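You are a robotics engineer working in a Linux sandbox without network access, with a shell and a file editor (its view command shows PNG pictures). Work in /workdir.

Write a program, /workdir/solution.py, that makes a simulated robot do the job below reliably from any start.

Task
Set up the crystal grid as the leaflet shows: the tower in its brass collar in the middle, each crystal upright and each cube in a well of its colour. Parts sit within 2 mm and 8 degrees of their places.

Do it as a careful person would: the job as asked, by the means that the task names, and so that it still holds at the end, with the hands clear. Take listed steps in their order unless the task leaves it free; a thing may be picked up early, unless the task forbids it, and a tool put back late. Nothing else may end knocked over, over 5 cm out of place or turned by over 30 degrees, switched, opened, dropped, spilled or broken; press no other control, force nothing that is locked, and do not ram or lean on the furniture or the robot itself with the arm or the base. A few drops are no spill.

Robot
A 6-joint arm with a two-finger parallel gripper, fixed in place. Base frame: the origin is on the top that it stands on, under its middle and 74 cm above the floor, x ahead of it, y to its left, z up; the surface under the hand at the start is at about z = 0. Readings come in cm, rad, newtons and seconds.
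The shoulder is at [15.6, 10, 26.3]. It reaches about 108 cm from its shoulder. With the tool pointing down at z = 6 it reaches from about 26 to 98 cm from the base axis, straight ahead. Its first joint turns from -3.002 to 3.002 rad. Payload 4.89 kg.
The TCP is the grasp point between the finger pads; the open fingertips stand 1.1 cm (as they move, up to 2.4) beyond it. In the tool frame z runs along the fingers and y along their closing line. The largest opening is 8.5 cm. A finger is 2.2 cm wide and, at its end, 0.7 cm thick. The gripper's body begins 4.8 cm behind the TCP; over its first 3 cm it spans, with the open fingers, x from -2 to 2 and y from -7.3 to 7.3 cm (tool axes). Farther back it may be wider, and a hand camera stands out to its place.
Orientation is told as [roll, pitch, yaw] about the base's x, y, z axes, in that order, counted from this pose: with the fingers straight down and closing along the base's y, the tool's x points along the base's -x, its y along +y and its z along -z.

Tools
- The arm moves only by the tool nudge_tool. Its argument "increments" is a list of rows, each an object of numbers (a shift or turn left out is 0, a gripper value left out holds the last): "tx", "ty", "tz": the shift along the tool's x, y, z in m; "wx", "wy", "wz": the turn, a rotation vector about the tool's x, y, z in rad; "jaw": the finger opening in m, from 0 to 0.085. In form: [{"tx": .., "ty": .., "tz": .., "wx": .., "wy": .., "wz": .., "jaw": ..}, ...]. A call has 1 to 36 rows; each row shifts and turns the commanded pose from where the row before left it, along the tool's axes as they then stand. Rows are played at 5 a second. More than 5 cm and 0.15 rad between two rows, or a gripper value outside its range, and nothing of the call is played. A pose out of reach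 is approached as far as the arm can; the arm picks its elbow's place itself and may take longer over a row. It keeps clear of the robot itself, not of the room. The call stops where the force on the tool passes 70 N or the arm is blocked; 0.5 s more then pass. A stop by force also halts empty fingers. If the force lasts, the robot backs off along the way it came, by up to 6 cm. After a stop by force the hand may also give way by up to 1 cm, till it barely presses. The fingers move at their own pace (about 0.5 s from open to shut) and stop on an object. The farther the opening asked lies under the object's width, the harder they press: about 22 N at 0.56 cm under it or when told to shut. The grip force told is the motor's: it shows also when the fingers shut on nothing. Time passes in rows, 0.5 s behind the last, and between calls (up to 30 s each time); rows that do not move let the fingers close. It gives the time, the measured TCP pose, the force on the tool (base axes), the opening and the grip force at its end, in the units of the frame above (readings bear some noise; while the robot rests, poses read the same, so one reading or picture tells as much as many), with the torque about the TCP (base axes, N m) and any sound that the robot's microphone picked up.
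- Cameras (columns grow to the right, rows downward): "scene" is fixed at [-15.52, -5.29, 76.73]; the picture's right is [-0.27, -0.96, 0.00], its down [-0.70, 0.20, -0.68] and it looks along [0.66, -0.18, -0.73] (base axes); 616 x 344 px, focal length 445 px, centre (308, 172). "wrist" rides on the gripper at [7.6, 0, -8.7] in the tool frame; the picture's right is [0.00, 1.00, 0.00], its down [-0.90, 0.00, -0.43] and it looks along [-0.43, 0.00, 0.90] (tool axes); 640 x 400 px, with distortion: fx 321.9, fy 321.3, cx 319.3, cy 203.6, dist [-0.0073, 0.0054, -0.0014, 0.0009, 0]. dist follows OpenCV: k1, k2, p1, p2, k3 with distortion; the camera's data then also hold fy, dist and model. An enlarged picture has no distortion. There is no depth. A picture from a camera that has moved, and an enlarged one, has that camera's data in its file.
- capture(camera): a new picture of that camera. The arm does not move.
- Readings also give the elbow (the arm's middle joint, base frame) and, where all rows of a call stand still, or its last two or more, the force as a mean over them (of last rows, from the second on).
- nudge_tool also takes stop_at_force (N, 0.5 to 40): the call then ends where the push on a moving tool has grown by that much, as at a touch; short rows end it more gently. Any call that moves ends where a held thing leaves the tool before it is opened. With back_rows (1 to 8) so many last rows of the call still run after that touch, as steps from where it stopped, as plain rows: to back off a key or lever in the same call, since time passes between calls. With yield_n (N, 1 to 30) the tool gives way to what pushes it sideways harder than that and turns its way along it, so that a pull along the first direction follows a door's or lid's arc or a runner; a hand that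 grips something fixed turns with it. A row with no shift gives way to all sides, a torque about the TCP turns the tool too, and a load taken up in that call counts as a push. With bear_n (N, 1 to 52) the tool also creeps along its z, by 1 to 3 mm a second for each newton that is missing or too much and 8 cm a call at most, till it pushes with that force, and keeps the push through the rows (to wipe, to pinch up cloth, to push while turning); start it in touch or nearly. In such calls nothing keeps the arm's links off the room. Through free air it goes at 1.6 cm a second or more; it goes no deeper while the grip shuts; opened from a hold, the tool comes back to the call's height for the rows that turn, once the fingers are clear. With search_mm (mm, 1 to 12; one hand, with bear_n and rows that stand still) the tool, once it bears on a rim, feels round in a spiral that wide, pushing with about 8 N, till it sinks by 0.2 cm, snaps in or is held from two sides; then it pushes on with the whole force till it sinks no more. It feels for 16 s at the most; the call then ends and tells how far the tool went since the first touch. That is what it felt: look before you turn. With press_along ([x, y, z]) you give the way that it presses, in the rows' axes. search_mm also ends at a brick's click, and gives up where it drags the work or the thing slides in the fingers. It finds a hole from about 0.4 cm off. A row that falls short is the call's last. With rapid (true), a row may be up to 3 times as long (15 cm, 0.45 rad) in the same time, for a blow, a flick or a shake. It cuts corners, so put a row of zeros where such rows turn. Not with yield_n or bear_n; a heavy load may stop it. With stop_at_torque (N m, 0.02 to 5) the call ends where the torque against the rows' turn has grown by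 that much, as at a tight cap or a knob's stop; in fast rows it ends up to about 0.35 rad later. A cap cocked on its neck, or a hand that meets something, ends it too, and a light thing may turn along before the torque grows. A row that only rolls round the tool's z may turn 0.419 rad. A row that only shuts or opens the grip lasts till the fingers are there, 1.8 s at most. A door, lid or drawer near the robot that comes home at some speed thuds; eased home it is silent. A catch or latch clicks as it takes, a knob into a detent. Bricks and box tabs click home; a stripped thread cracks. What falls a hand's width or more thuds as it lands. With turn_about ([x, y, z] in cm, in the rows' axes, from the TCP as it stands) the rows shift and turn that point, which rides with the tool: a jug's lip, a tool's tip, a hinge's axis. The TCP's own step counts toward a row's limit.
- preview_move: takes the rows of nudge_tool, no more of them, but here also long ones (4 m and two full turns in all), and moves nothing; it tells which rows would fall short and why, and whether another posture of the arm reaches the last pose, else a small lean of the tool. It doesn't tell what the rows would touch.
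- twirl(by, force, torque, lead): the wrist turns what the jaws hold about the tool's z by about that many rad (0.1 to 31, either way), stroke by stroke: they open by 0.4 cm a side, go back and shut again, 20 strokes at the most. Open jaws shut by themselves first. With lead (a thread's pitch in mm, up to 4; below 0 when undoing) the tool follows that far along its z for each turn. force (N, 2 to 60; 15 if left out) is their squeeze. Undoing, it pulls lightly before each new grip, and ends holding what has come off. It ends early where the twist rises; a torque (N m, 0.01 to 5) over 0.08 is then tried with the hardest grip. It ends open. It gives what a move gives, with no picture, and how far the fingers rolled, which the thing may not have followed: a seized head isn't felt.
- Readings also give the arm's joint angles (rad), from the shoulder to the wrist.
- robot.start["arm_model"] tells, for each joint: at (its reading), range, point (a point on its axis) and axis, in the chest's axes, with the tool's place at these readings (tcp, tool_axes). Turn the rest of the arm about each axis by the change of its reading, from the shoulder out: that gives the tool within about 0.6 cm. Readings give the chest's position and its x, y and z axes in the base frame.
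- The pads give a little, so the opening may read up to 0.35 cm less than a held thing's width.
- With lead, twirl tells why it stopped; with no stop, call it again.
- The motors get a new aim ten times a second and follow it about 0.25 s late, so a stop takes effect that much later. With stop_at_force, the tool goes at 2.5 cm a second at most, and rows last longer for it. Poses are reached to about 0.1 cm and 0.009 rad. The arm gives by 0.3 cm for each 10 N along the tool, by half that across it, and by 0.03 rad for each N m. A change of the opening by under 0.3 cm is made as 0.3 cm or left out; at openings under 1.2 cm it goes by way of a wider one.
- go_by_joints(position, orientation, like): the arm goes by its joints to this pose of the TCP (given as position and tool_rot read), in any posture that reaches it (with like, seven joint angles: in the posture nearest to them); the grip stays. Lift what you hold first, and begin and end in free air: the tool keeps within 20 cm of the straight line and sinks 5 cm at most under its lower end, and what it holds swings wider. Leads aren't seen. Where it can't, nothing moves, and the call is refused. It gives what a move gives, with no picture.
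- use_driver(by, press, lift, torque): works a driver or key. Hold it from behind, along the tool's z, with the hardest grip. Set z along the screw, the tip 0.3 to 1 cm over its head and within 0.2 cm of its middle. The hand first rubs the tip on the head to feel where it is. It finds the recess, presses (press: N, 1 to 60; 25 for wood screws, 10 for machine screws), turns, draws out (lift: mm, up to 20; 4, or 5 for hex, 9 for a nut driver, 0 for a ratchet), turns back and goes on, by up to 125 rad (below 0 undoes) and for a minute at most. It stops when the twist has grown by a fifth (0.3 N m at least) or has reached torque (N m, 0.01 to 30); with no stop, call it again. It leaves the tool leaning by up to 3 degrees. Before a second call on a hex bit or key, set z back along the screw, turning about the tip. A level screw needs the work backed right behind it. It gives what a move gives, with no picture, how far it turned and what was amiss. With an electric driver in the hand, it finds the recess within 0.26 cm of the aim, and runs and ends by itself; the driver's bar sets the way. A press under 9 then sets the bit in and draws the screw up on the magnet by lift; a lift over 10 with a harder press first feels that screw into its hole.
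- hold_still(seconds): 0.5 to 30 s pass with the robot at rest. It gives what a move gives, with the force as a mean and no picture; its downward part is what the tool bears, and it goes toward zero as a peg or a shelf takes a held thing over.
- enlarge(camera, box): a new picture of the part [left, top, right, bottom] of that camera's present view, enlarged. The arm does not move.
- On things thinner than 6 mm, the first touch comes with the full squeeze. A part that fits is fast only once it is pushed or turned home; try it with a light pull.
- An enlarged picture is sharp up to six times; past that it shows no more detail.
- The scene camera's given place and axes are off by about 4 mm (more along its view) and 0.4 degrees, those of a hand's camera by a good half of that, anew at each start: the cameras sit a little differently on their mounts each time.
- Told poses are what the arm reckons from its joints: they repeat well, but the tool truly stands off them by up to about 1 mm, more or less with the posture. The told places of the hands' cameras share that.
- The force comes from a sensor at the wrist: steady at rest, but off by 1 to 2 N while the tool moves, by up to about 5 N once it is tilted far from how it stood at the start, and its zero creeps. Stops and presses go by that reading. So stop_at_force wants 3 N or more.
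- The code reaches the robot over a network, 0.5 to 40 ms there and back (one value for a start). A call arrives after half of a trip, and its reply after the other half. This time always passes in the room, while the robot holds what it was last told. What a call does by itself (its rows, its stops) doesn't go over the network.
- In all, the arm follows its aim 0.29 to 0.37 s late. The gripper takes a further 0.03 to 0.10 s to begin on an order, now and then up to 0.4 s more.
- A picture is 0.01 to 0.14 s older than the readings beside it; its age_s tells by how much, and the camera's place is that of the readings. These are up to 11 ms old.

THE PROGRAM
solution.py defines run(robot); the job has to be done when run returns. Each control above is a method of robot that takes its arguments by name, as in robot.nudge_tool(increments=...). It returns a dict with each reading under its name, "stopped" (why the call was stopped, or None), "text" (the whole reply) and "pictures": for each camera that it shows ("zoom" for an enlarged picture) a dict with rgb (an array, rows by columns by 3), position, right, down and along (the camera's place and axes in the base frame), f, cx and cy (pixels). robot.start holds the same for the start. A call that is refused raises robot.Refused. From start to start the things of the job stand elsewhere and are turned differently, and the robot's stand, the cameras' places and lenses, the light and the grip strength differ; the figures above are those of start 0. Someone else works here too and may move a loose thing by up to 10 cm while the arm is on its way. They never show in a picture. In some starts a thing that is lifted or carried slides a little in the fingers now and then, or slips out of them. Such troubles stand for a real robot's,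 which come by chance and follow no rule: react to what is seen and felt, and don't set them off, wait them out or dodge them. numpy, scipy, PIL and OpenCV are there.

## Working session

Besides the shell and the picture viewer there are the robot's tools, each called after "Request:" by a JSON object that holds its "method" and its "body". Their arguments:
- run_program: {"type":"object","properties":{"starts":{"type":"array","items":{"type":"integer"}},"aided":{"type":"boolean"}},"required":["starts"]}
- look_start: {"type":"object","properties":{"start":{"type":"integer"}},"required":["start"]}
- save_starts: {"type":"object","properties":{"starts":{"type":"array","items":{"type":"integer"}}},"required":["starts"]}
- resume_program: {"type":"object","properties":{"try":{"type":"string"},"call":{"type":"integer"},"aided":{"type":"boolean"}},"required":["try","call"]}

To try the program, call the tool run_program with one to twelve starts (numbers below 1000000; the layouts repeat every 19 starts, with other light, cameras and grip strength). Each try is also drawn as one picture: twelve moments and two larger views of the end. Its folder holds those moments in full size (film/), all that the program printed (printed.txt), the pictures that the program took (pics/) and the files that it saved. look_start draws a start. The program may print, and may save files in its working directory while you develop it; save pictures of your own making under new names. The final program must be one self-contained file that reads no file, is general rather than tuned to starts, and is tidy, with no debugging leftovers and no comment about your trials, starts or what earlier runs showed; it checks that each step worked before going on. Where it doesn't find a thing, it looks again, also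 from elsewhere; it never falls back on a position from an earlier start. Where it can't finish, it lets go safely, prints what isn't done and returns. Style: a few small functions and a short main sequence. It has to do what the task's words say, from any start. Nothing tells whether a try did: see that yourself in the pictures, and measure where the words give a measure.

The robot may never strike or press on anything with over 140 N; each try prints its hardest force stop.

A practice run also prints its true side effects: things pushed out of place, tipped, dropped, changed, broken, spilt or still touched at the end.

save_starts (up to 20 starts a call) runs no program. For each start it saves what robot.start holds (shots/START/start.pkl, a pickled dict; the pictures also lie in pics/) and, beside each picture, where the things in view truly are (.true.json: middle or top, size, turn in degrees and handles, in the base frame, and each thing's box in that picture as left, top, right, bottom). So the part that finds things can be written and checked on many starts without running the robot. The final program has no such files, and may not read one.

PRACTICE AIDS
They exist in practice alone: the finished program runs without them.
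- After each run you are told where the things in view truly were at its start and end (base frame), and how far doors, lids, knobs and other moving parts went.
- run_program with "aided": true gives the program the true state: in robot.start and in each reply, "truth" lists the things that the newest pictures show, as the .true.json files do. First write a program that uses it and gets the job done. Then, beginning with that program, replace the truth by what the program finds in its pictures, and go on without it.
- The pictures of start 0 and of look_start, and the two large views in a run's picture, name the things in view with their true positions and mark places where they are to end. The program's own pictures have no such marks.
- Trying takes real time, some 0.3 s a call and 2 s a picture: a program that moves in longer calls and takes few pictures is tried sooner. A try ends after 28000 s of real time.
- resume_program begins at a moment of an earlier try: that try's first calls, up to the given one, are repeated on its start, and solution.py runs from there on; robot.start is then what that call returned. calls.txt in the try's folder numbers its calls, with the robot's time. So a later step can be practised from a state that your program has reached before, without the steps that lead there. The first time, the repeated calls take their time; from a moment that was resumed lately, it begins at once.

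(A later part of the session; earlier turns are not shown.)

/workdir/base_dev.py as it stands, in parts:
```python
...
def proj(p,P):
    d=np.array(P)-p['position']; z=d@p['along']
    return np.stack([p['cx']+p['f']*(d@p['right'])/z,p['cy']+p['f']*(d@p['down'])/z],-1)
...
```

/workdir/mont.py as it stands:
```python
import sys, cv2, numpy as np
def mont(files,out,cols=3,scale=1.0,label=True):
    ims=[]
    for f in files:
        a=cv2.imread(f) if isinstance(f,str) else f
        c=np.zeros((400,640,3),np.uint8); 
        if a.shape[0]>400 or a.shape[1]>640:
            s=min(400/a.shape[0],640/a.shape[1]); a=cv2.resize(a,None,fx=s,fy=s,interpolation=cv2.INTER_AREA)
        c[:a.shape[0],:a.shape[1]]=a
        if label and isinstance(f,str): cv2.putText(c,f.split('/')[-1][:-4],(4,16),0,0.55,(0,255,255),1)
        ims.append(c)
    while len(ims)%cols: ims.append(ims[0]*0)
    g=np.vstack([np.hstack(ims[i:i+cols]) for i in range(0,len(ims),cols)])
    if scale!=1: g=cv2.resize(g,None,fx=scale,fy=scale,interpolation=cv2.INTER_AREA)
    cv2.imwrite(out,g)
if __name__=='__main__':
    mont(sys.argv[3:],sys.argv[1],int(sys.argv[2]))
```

View /workdir/view/m1.png

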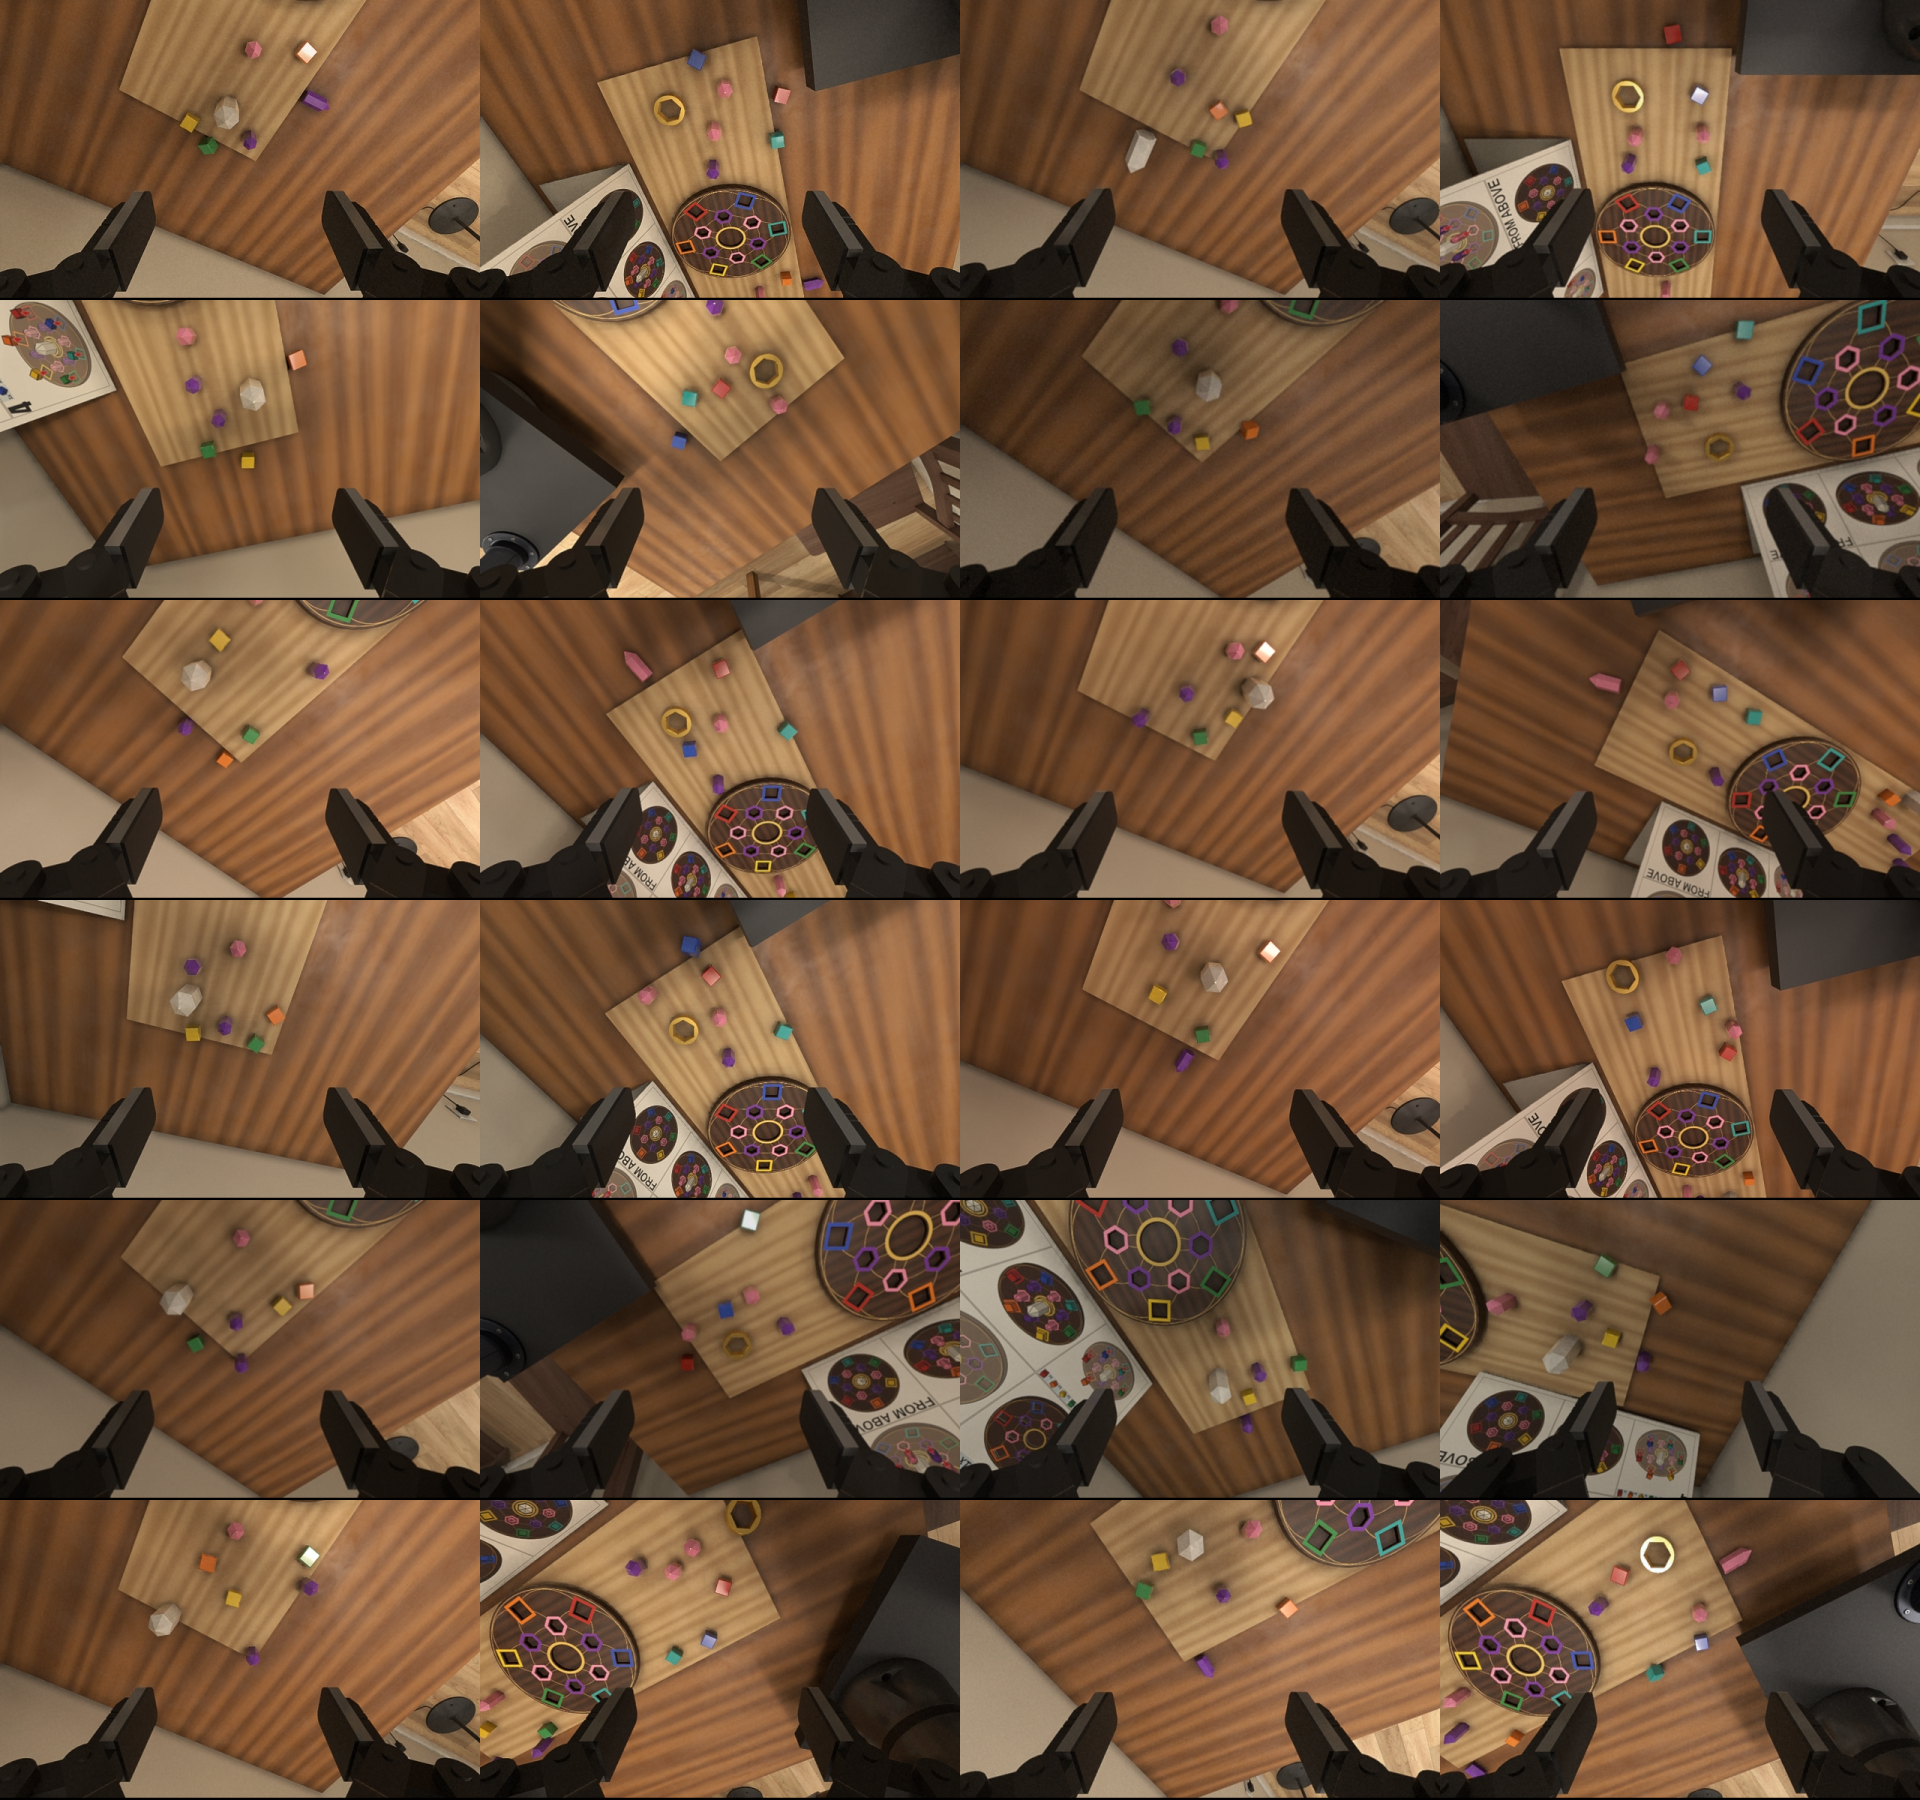

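```bash
cd /workdir; python3 -c "
import pickle,cv2,glob
from mont import mont
im=[]
for f in sorted(glob.glob('runs/00[56]*/log.pkl')):
    if 'start18' in f: continue
    L=pickle.load(open(f,'rb'))
    for l in L:
        if l['tag']=='near' and l['target']['tilt']:
            a=l['pic']['rgb'][...,::-1].copy(); t=l['target']; cv2.putText(a,f[9:-8]+' %s %s %s'%(t['name'][:12],t['yaw'],t['tilt']),(5,25),0,.8,(0,255,255),2); im.append(a)
print(len(im))
mont(im[:24],'view/m1.png',4,0.75)
"
```

```text
20
```

View /workdir/view/m1.png

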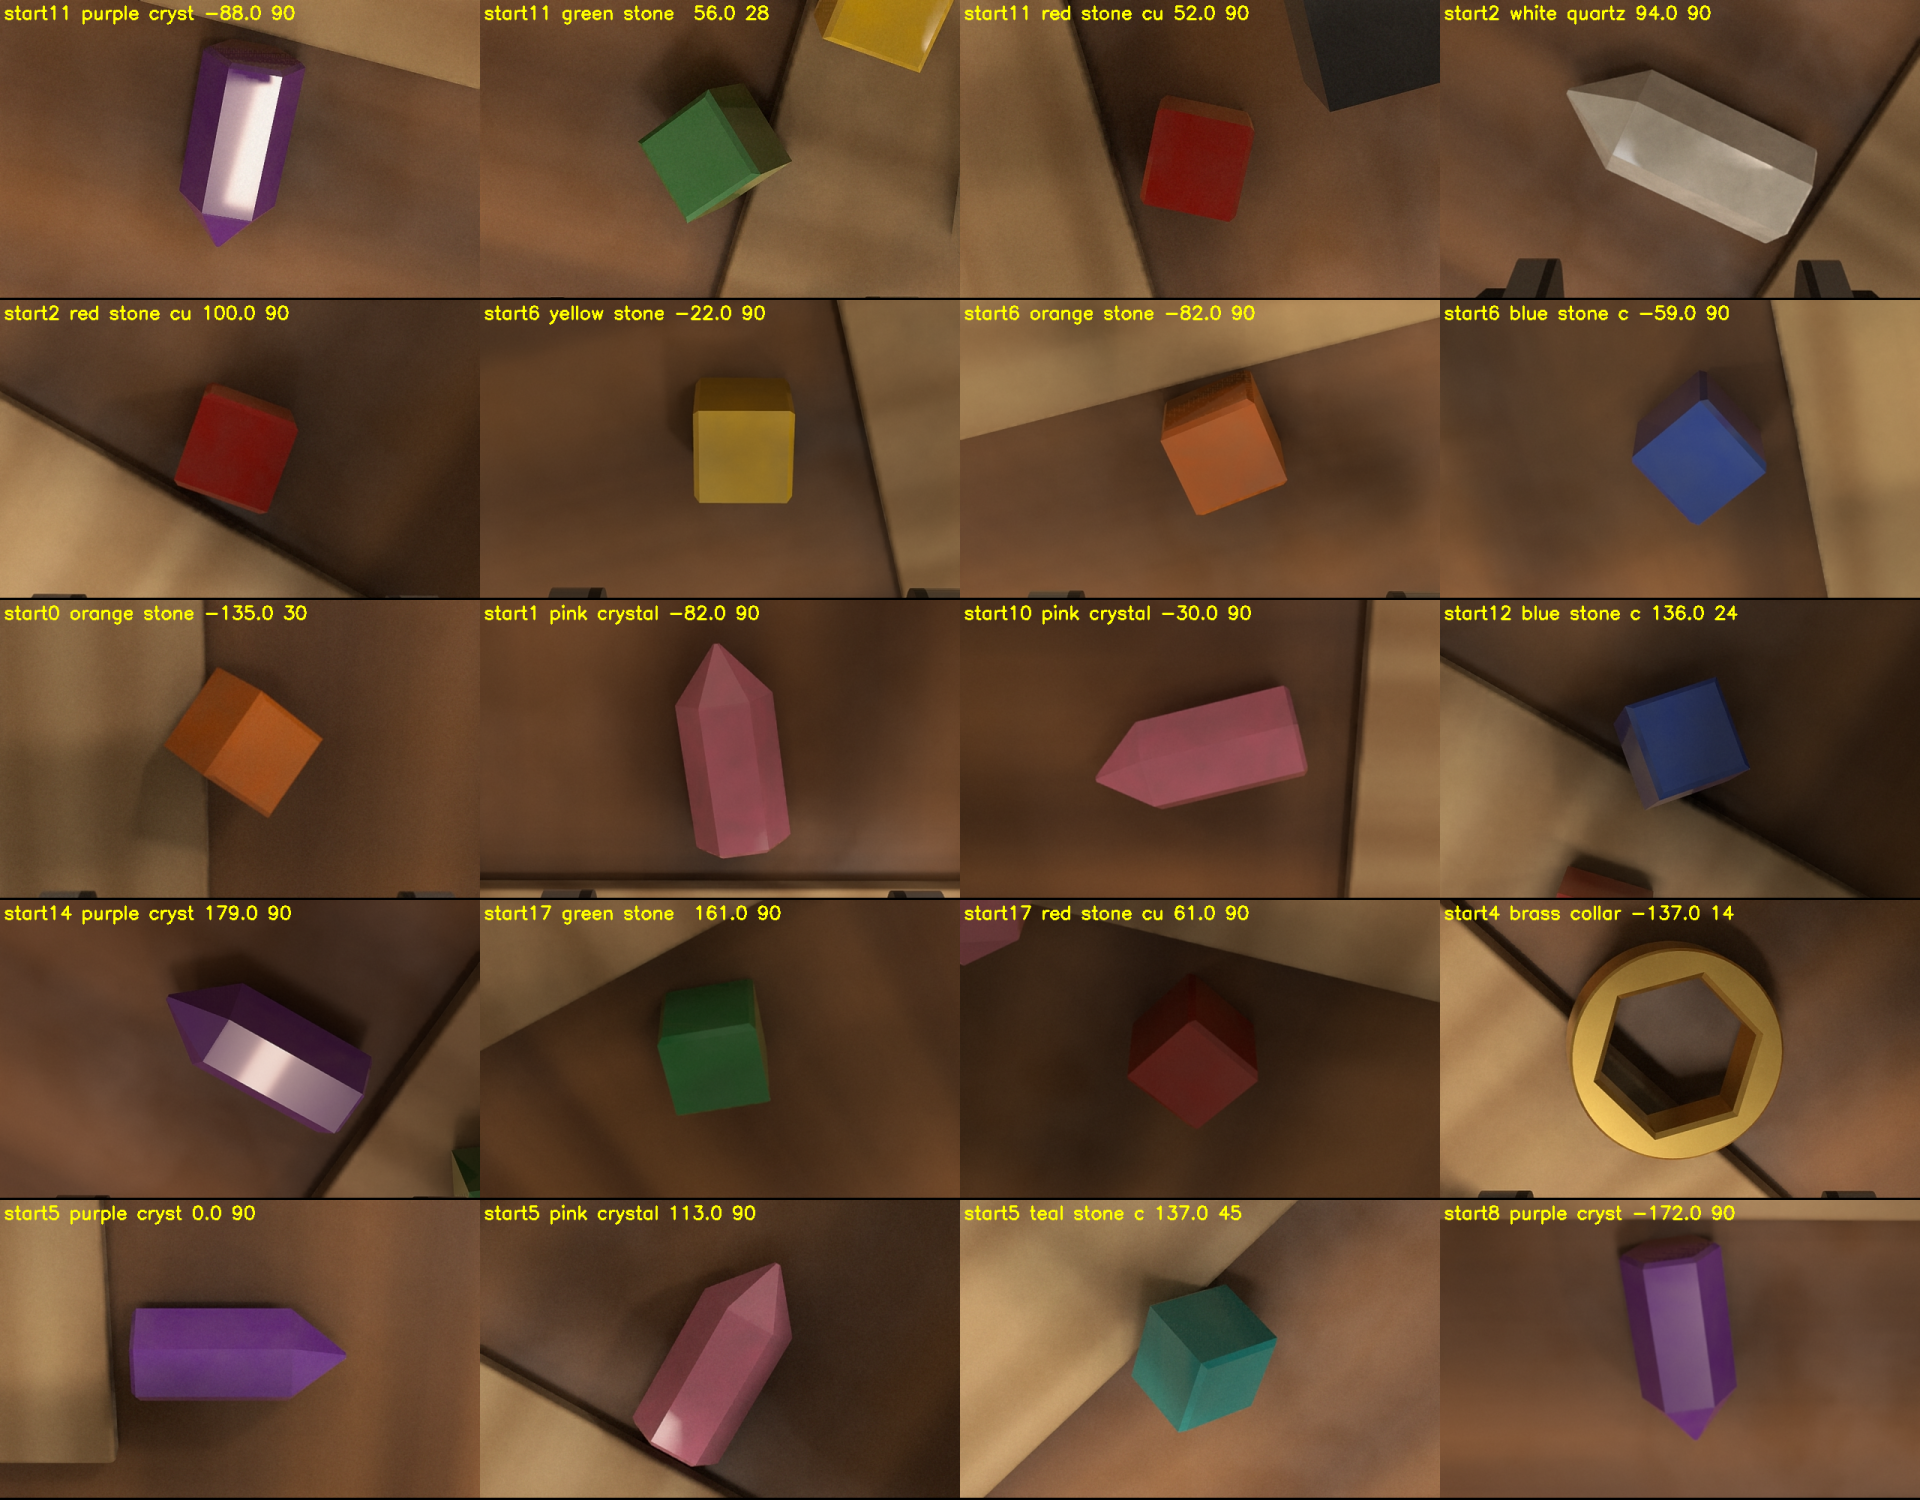

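```bash
cd /workdir; python3 -c "
import pickle,cv2,glob,numpy as np
from base_dev import proj
im=[]
for f in sorted(glob.glob('runs/00[56]*/log.pkl')):
    if 'start18' in f: continue
    L=pickle.load(open(f,'rb'))
    for l in L:
        if l['tag']=='near' and 'cube' in l['target']['name'] and (l['target']['tilt']==90 or ('start6' in f and len(im)<8)):
            a=l['pic']['rgb'][...,::-1].copy(); t=l['target']; u,v=proj(l['pic'],t['centre']).astype(int)
            a=a[max(0,v-125):v+125,u-125:u+125].astype(np.float32); a=np.clip(a*230/np.percentile(a,99.5),0,255).astype(np.uint8)
            a=cv2.resize(a,(620,620),interpolation=cv2.INTER_CUBIC)
            cv2.putText(a,f[9:-8]+' %s %s %s'%(t['name'][:12],t['yaw'],t['tilt']),(5,25),0,.8,(0,255,255),2); im.append(a)
print(len(im)); im=im[:9]
cv2.imwrite('view/m1.png',np.vstack([np.hstack(im[i:i+3]) for i in (0,3,6)]))
"
```

```text
10
```

View /workdir/view/m1.png

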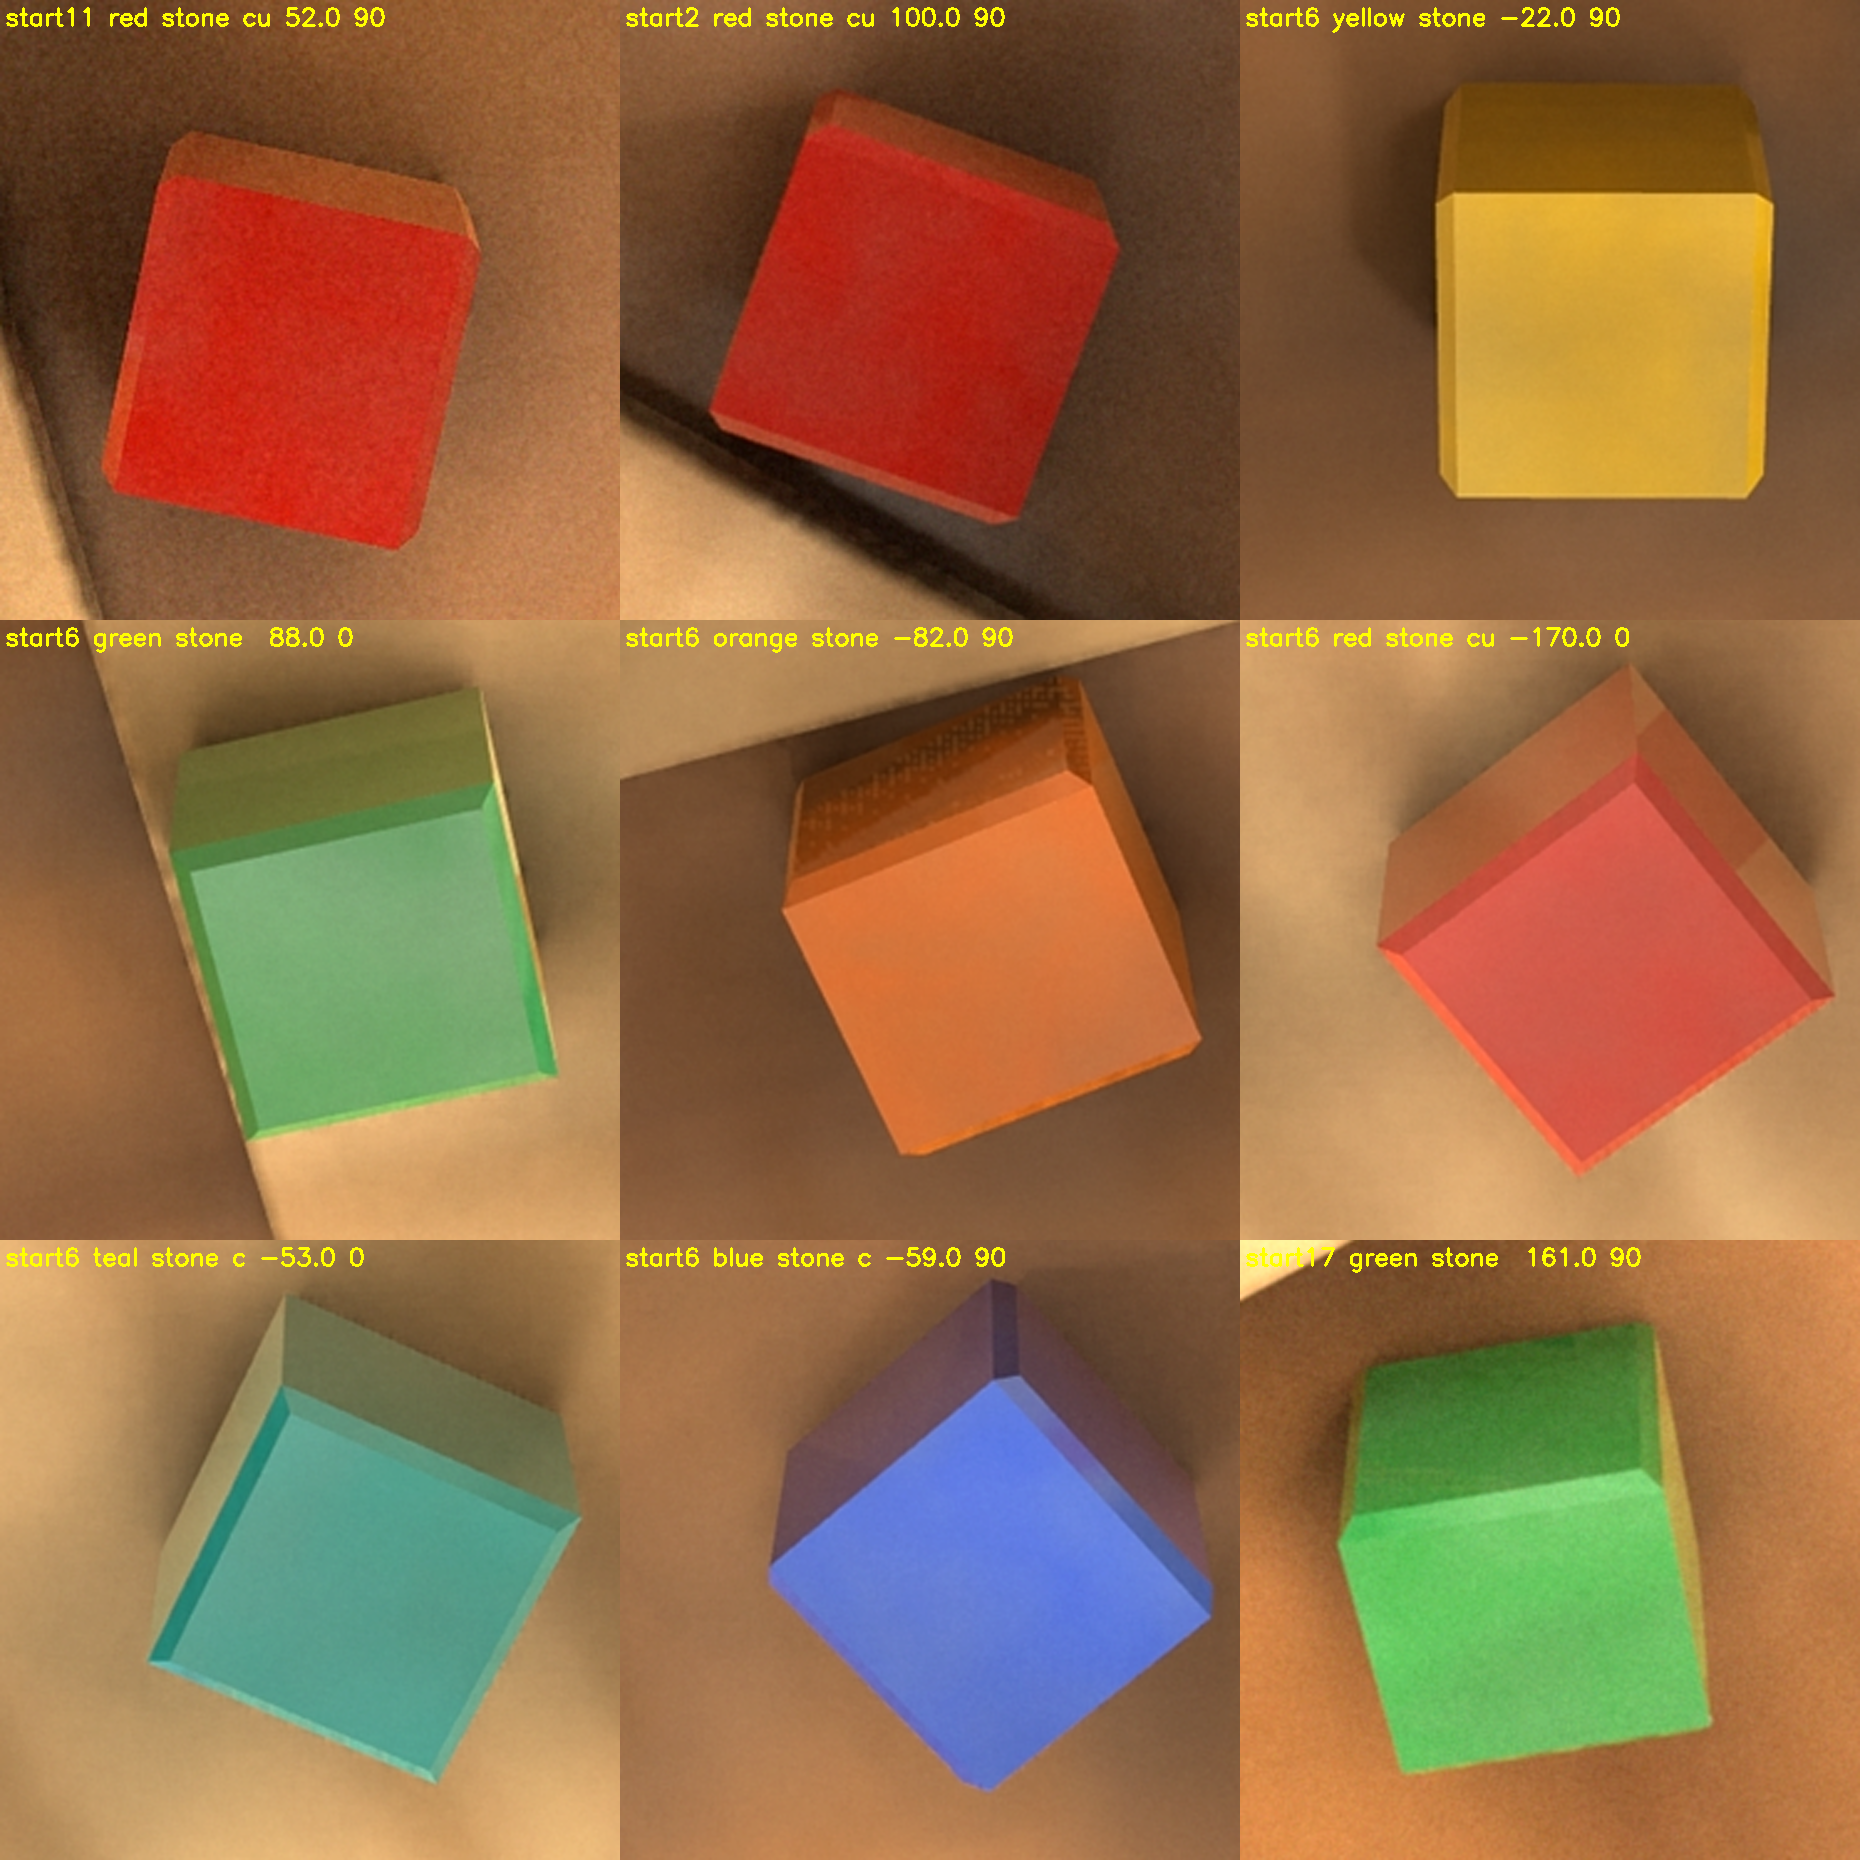

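```bash
cd /workdir; ls; cat base_dev.py; cat collect1.py | head -150; cat mont.py
```

```text
base_dev.py
collect1.py
meas1.py
mont.py
ov_stand.py
pics
runs
shots
solution.py
src
start0
tab.py
view
import time, pickle
import numpy as np, cv2
from scipy.spatial.transform import Rotation as Rot
R0=np.diag([-1.,1.,-1.])
def pose(r): return np.array(r['position'],float), Rot.from_euler('xyz',r['tool_rot']).as_matrix()@R0
def down(yaw,tilt=0): return Rot.from_euler('z',yaw).as_matrix()@R0@Rot.from_euler('y',tilt).as_matrix()
CAM=np.array([7.6,0,-8.7]); ALONG=np.array([-0.43,0,0.903])
def rows(p,R,q,S,jaw=None,step=4.5):
    rv=Rot.from_matrix(R.T@S).as_rotvec()
    n=int(max(1,np.ceil(np.linalg.norm(q-p)/step),np.ceil(np.linalg.norm(rv)/0.14)))
    out=[]
    for i in range(n):
        Ri=R@Rot.from_rotvec(rv*i/n).as_matrix()
        t=Ri.T@(q-p)/n/100
        d=dict(tx=t[0],ty=t[1],tz=t[2],wx=rv[0]/n,wy=rv[1]/n,wz=rv[2]/n)
        if jaw is not None:d['jaw']=jaw
        out.append({k:float(v) for k,v in d.items()})
    return out
class Dev:
    def __init__(s,robot):
        s.robot=robot; s.r=robot.start; s.log=[]; s.truth=robot.start.get('truth')
    def show(s,tag=''):
        r=s.r; print(tag,r['clock'],r['position'],r['tool_rot'],'F',r['ft_force'],'w',r['grip_width'],r['grip_force'],r['stopped'] or '', r['joint angles'])
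    def go(s,q,S,jaw=None,step=4.5,**kw):
        s.r=s.robot.nudge_tool(increments=rows(*pose(s.r),np.array(q,float),S,jaw,step),**kw); s.show('GO %s'%np.round(q,2))
        if s.r['stopped']: print(s.r['text'])
    def keep(s,tag,z,c):
        s.log.append(dict(tag=tag,pic=z['pictures'][c],truth=z.get('truth'),r={k:v for k,v in s.r.items() if k not in('pictures','truth')}))
    def cap(s,tag,cam='wrist'):
        s.keep(tag,s.robot.capture(camera=cam),cam)
    def zoom(s,tag,box,cam='wrist'):
        s.keep(tag,s.robot.enlarge(camera=cam,box=[int(b) for b in box]),'zoom')
    def lookat(s,t,yaw,tilt,dist):
        S=down(yaw,tilt); s.go(np.array(t)-S@ALONG*dist-S@CAM,S)
    def thing(s,name): return [t for t in s.truth if name in t['name']]
    def save(s): pickle.dump(s.log,open('log.pkl','wb'))
def proj(p,P):
    d=np.array(P)-p['position']; z=d@p['along']
    return np.stack([p['cx']+p['f']*(d@p['right'])/z,p['cy']+p['f']*(d@p['down'])/z],-1)
def ik(p,R):
    W=p-24.2*R[:,2]-[6,0,26.3]; rho=np.hypot(W[0],W[1])
    q1=np.arctan2(W[1],W[0])-np.arcsin(min(1,13.4/rho)); u=np.array([np.cos(q1),np.sin(q1),0]); n=np.array([-u[1],u[0],0])
    a=np.cross(R[:,2],n);a/=np.linalg.norm(a); w=W-10*a; s,h=w@u,w[2]; D=np.hypot(s,h)
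    c=(D*D-42.5**2-39.2**2)/(2*42.5*39.2)
    q3=np.arccos(np.clip(c,-1,1)); q2=np.pi/2-np.arctan2(h,s)-np.arctan2(39.2*np.sin(q3),42.5+39.2*np.cos(q3))
    return dict(q1=q1,q2=q2,q3=q3,D=D,q6=np.arctan2(a@R[:,1],-a@R[:,0]),q5=np.arccos(-n@R[:,2]),rho=rho)
def row(p,R,q,S):
    t=R.T@(np.array(q)-p)/100; w=Rot.from_matrix(R.T@S).as_rotvec()
    return dict(zip(('tx','ty','tz','wx','wy','wz'),map(float,[*t,*w])))
def run(robot):
    d=Dev(robot); rng=np.random.default_rng(int(abs(robot.start['position'][0])*100))
    d.show=lambda *a:None
    d.log.append(dict(tag='scene',pic=robot.start['pictures']['scene'],truth=d.truth))
    d.log.append(dict(tag='wrist0',pic=robot.start['pictures']['wrist'],truth=d.truth))
    T={}
    def learn(tr):
        for t in tr: T[(t['name'],tuple(t['centre']))]=t
    learn(d.truth)
    st=dict(zip('pR',pose(d.r)))
    def yawof(p,R):
        k=ik(p,R); y=np.arctan2(R[1,1],R[0,1])-np.pi/2
        return y+2*np.pi*np.round((k['q1']-k['q6']-y)/2/np.pi)
    def ok(p,R):
        k=ik(p,R); return 17<k['D']<80.5 and k['q1']>-1.8 and abs(k['q6'])<2.8
    cur=[0.,0.]
    cur[0]=yawof(st['p'],st['R'])
    def go(q,yaw,tilt,jaw=None):
        q=np.array(q,float); yaw=yawof(q,down(yaw,tilt)); p=st['p']; top=max(p[2],q[2],15)
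        way=[(p,*cur),(np.r_[p[:2],top],*cur),(np.r_[q[:2],top],yaw,tilt),(q,yaw,tilt)]
        P=[(p,down(*cur))]
        for a,b in zip(way,way[1:]):
            n=int(np.ceil(max(np.linalg.norm(b[0]-a[0])/4.8,np.hypot(b[1]-a[1],b[2]-a[2])/0.13)))
            for i in range(1,n+1):
                f=i/n; P.append((a[0]+f*(b[0]-a[0]),down(a[1]+f*(b[1]-a[1]),a[2]+f*(b[2]-a[2]))))
        rs=[row(*a,*b) for a,b in zip(P,P[1:])] or [dict(tx=0.)]
        if jaw is not None: rs[0]['jaw']=jaw
        for i in range(0,len(rs),36):
            d.r=robot.nudge_tool(increments=rs[i:i+36])
        st['p']=q;cur[:]=yaw,tilt
        m,M=pose(d.r)
        if np.linalg.norm(m-q)>0.15:
            e=np.linalg.norm(m-q); d.r=robot.nudge_tool(increments=[dict(tx=0.)]); m,M=pose(d.r); print('settle %.2f -> %.2f'%(e,np.linalg.norm(m-q)))
        if d.r['stopped'] or np.linalg.norm(m-q)>0.8:
            print('short',q,m,d.r['stopped']); st['p']=m; 
    def aim(t,dist,tilts,off=0.17,avoid=None,rand=1.0):
        best=None
        for yaw in np.arange(0,6.28,0.2618):
            for tilt in tilts:
                S=down(yaw,tilt); ray=S@Rot.from_euler('y',off).apply(ALONG); p=np.array(t)-ray*dist-S@CAM
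                if not ok(p,S) or not ok(np.r_[p[:2],max(p[2],15)],S): continue
                if (Rb.T@(p-c))[1]>8 and p[2]<30: continue
                cost=abs(yawof(p,S)-cur[0])+abs(tilt)*3+rng.random()*rand+(0 if avoid is None else 5*(abs(yawof(p,S)-avoid)<1.2))
                if best is None or cost<best[0]: best=(cost,p,yaw,tilt)
        if best is None: print('no view',t); return False
        go(*best[1:]); return True
    big=[t for t in T.values() if 'grid' in t['name']]
    if not big:
        pts=np.array([t['centre'] for t in T.values()]); m=(pts.min(0)+pts.max(0))/2
        go([m[0]+4,m[1],30],0,0); d.cap('find'); learn(d.log[-1]['truth']); big=[t for t in T.values() if 'grid' in t['name']]
    b=big[0]; a=np.radians(b['yaw']); Rb=Rot.from_euler('z',a).as_matrix(); c=np.r_[b['centre'][:2],2.7]
    if 'leaflet' in b['name']: c=c-24*Rb[:,1]
    print('plate',c,a)
    q1=ik(c+[0,0,19],down(0))['q1']
    for k,dy in enumerate((-1.6,0,1.6)):
        go(c+[0,0,19],q1+dy,0,0.085); d.zoom('plate',[100,0,540,275]); learn(d.log[-1]['truth'])
    def zoom_at(tag,t,half):
        p,R=pose(d.r); cam=dict(position=p+R@CAM,right=R[:,1],down=R@[-0.903,0,-0.43],along=R@ALONG,f=321.9,cx=319.3,cy=203.6)
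        u,v=proj(cam,t['centre']); s=half*321.9/((t['centre']-cam['position'])@cam['along'])
        s=max(s,34)
        if not(0<u<640 and 0<v<400): return
        u=np.clip(u,1.6*s,640-1.6*s);v=np.clip(v,s,400-s)
        d.zoom(tag,[u-1.6*s,v-s,u+1.6*s,v+s]); d.log[-1]['target']=t
    for side in (-1,1):
        t=c+Rb@[side*28,-5,-1.5]
        aim(t,40,(0,0.2),0.2); d.zoom('survey',[0,0,640,400]); learn(d.log[-1]['truth'])
        aim(t,40,(0,0.2),0.2,avoid=cur[0]); d.zoom('survey',[0,0,640,400]); learn(d.log[-1]['truth'])
        mine=[t for t in T.values() if 'grid' not in t['name'] and side*(Rb.T@(t['centre']-c))[0]>0]
        for t in mine: zoom_at('far',t,6 if 'tower' in t['name'] else 4.5)
        go(st['p'],*cur,jaw=0.04)
        for t in mine:
            if aim(t['centre'],25 if 'tower' in t['name'] else 22,(0,0.2,-0.2),0.05):
                zoom_at('near',t,5 if 'tower' in t['name'] else 3.5)
                if t is mine[0] or t is mine[3]: d.zoom('hover',[0,0,640,400])
        go(np.r_[st['p'][:2],18],*cur,jaw=0.085)
        if side<0: go(c+[0,0,22],cur[0],0)
    d.log.append(dict(tag='all',things=list(T.values()),plate=(c,a)))
    d.save(); print(len(T),len(d.log))
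import sys, cv2, numpy as np
def mont(files,out,cols=3,scale=1.0,label=True):
    ims=[]
    for f in files:
        a=cv2.imread(f) if isinstance(f,str) else f
        c=np.zeros((400,640,3),np.uint8); 
        if a.shape[0]>400 or a.shape[1]>640:
            s=min(400/a.shape[0],640/a.shape[1]); a=cv2.resize(a,None,fx=s,fy=s,interpolation=cv2.INTER_AREA)
        c[:a.shape[0],:a.shape[1]]=a
        if label and isinstance(f,str): cv2.putText(c,f.split('/')[-1][:-4],(4,16),0,0.55,(0,255,255),1)
        ims.append(c)
    while len(ims)%cols: ims.append(ims[0]*0)
    g=np.vstack([np.hstack(ims[i:i+cols]) for i in range(0,len(ims),cols)])
    if scale!=1: g=cv2.resize(g,None,fx=scale,fy=scale,interpolation=cv2.INTER_AREA)
    cv2.imwrite(out,g)
if __name__=='__main__':
    mont(sys.argv[3:],sys.argv[1],int(sys.argv[2]))
```

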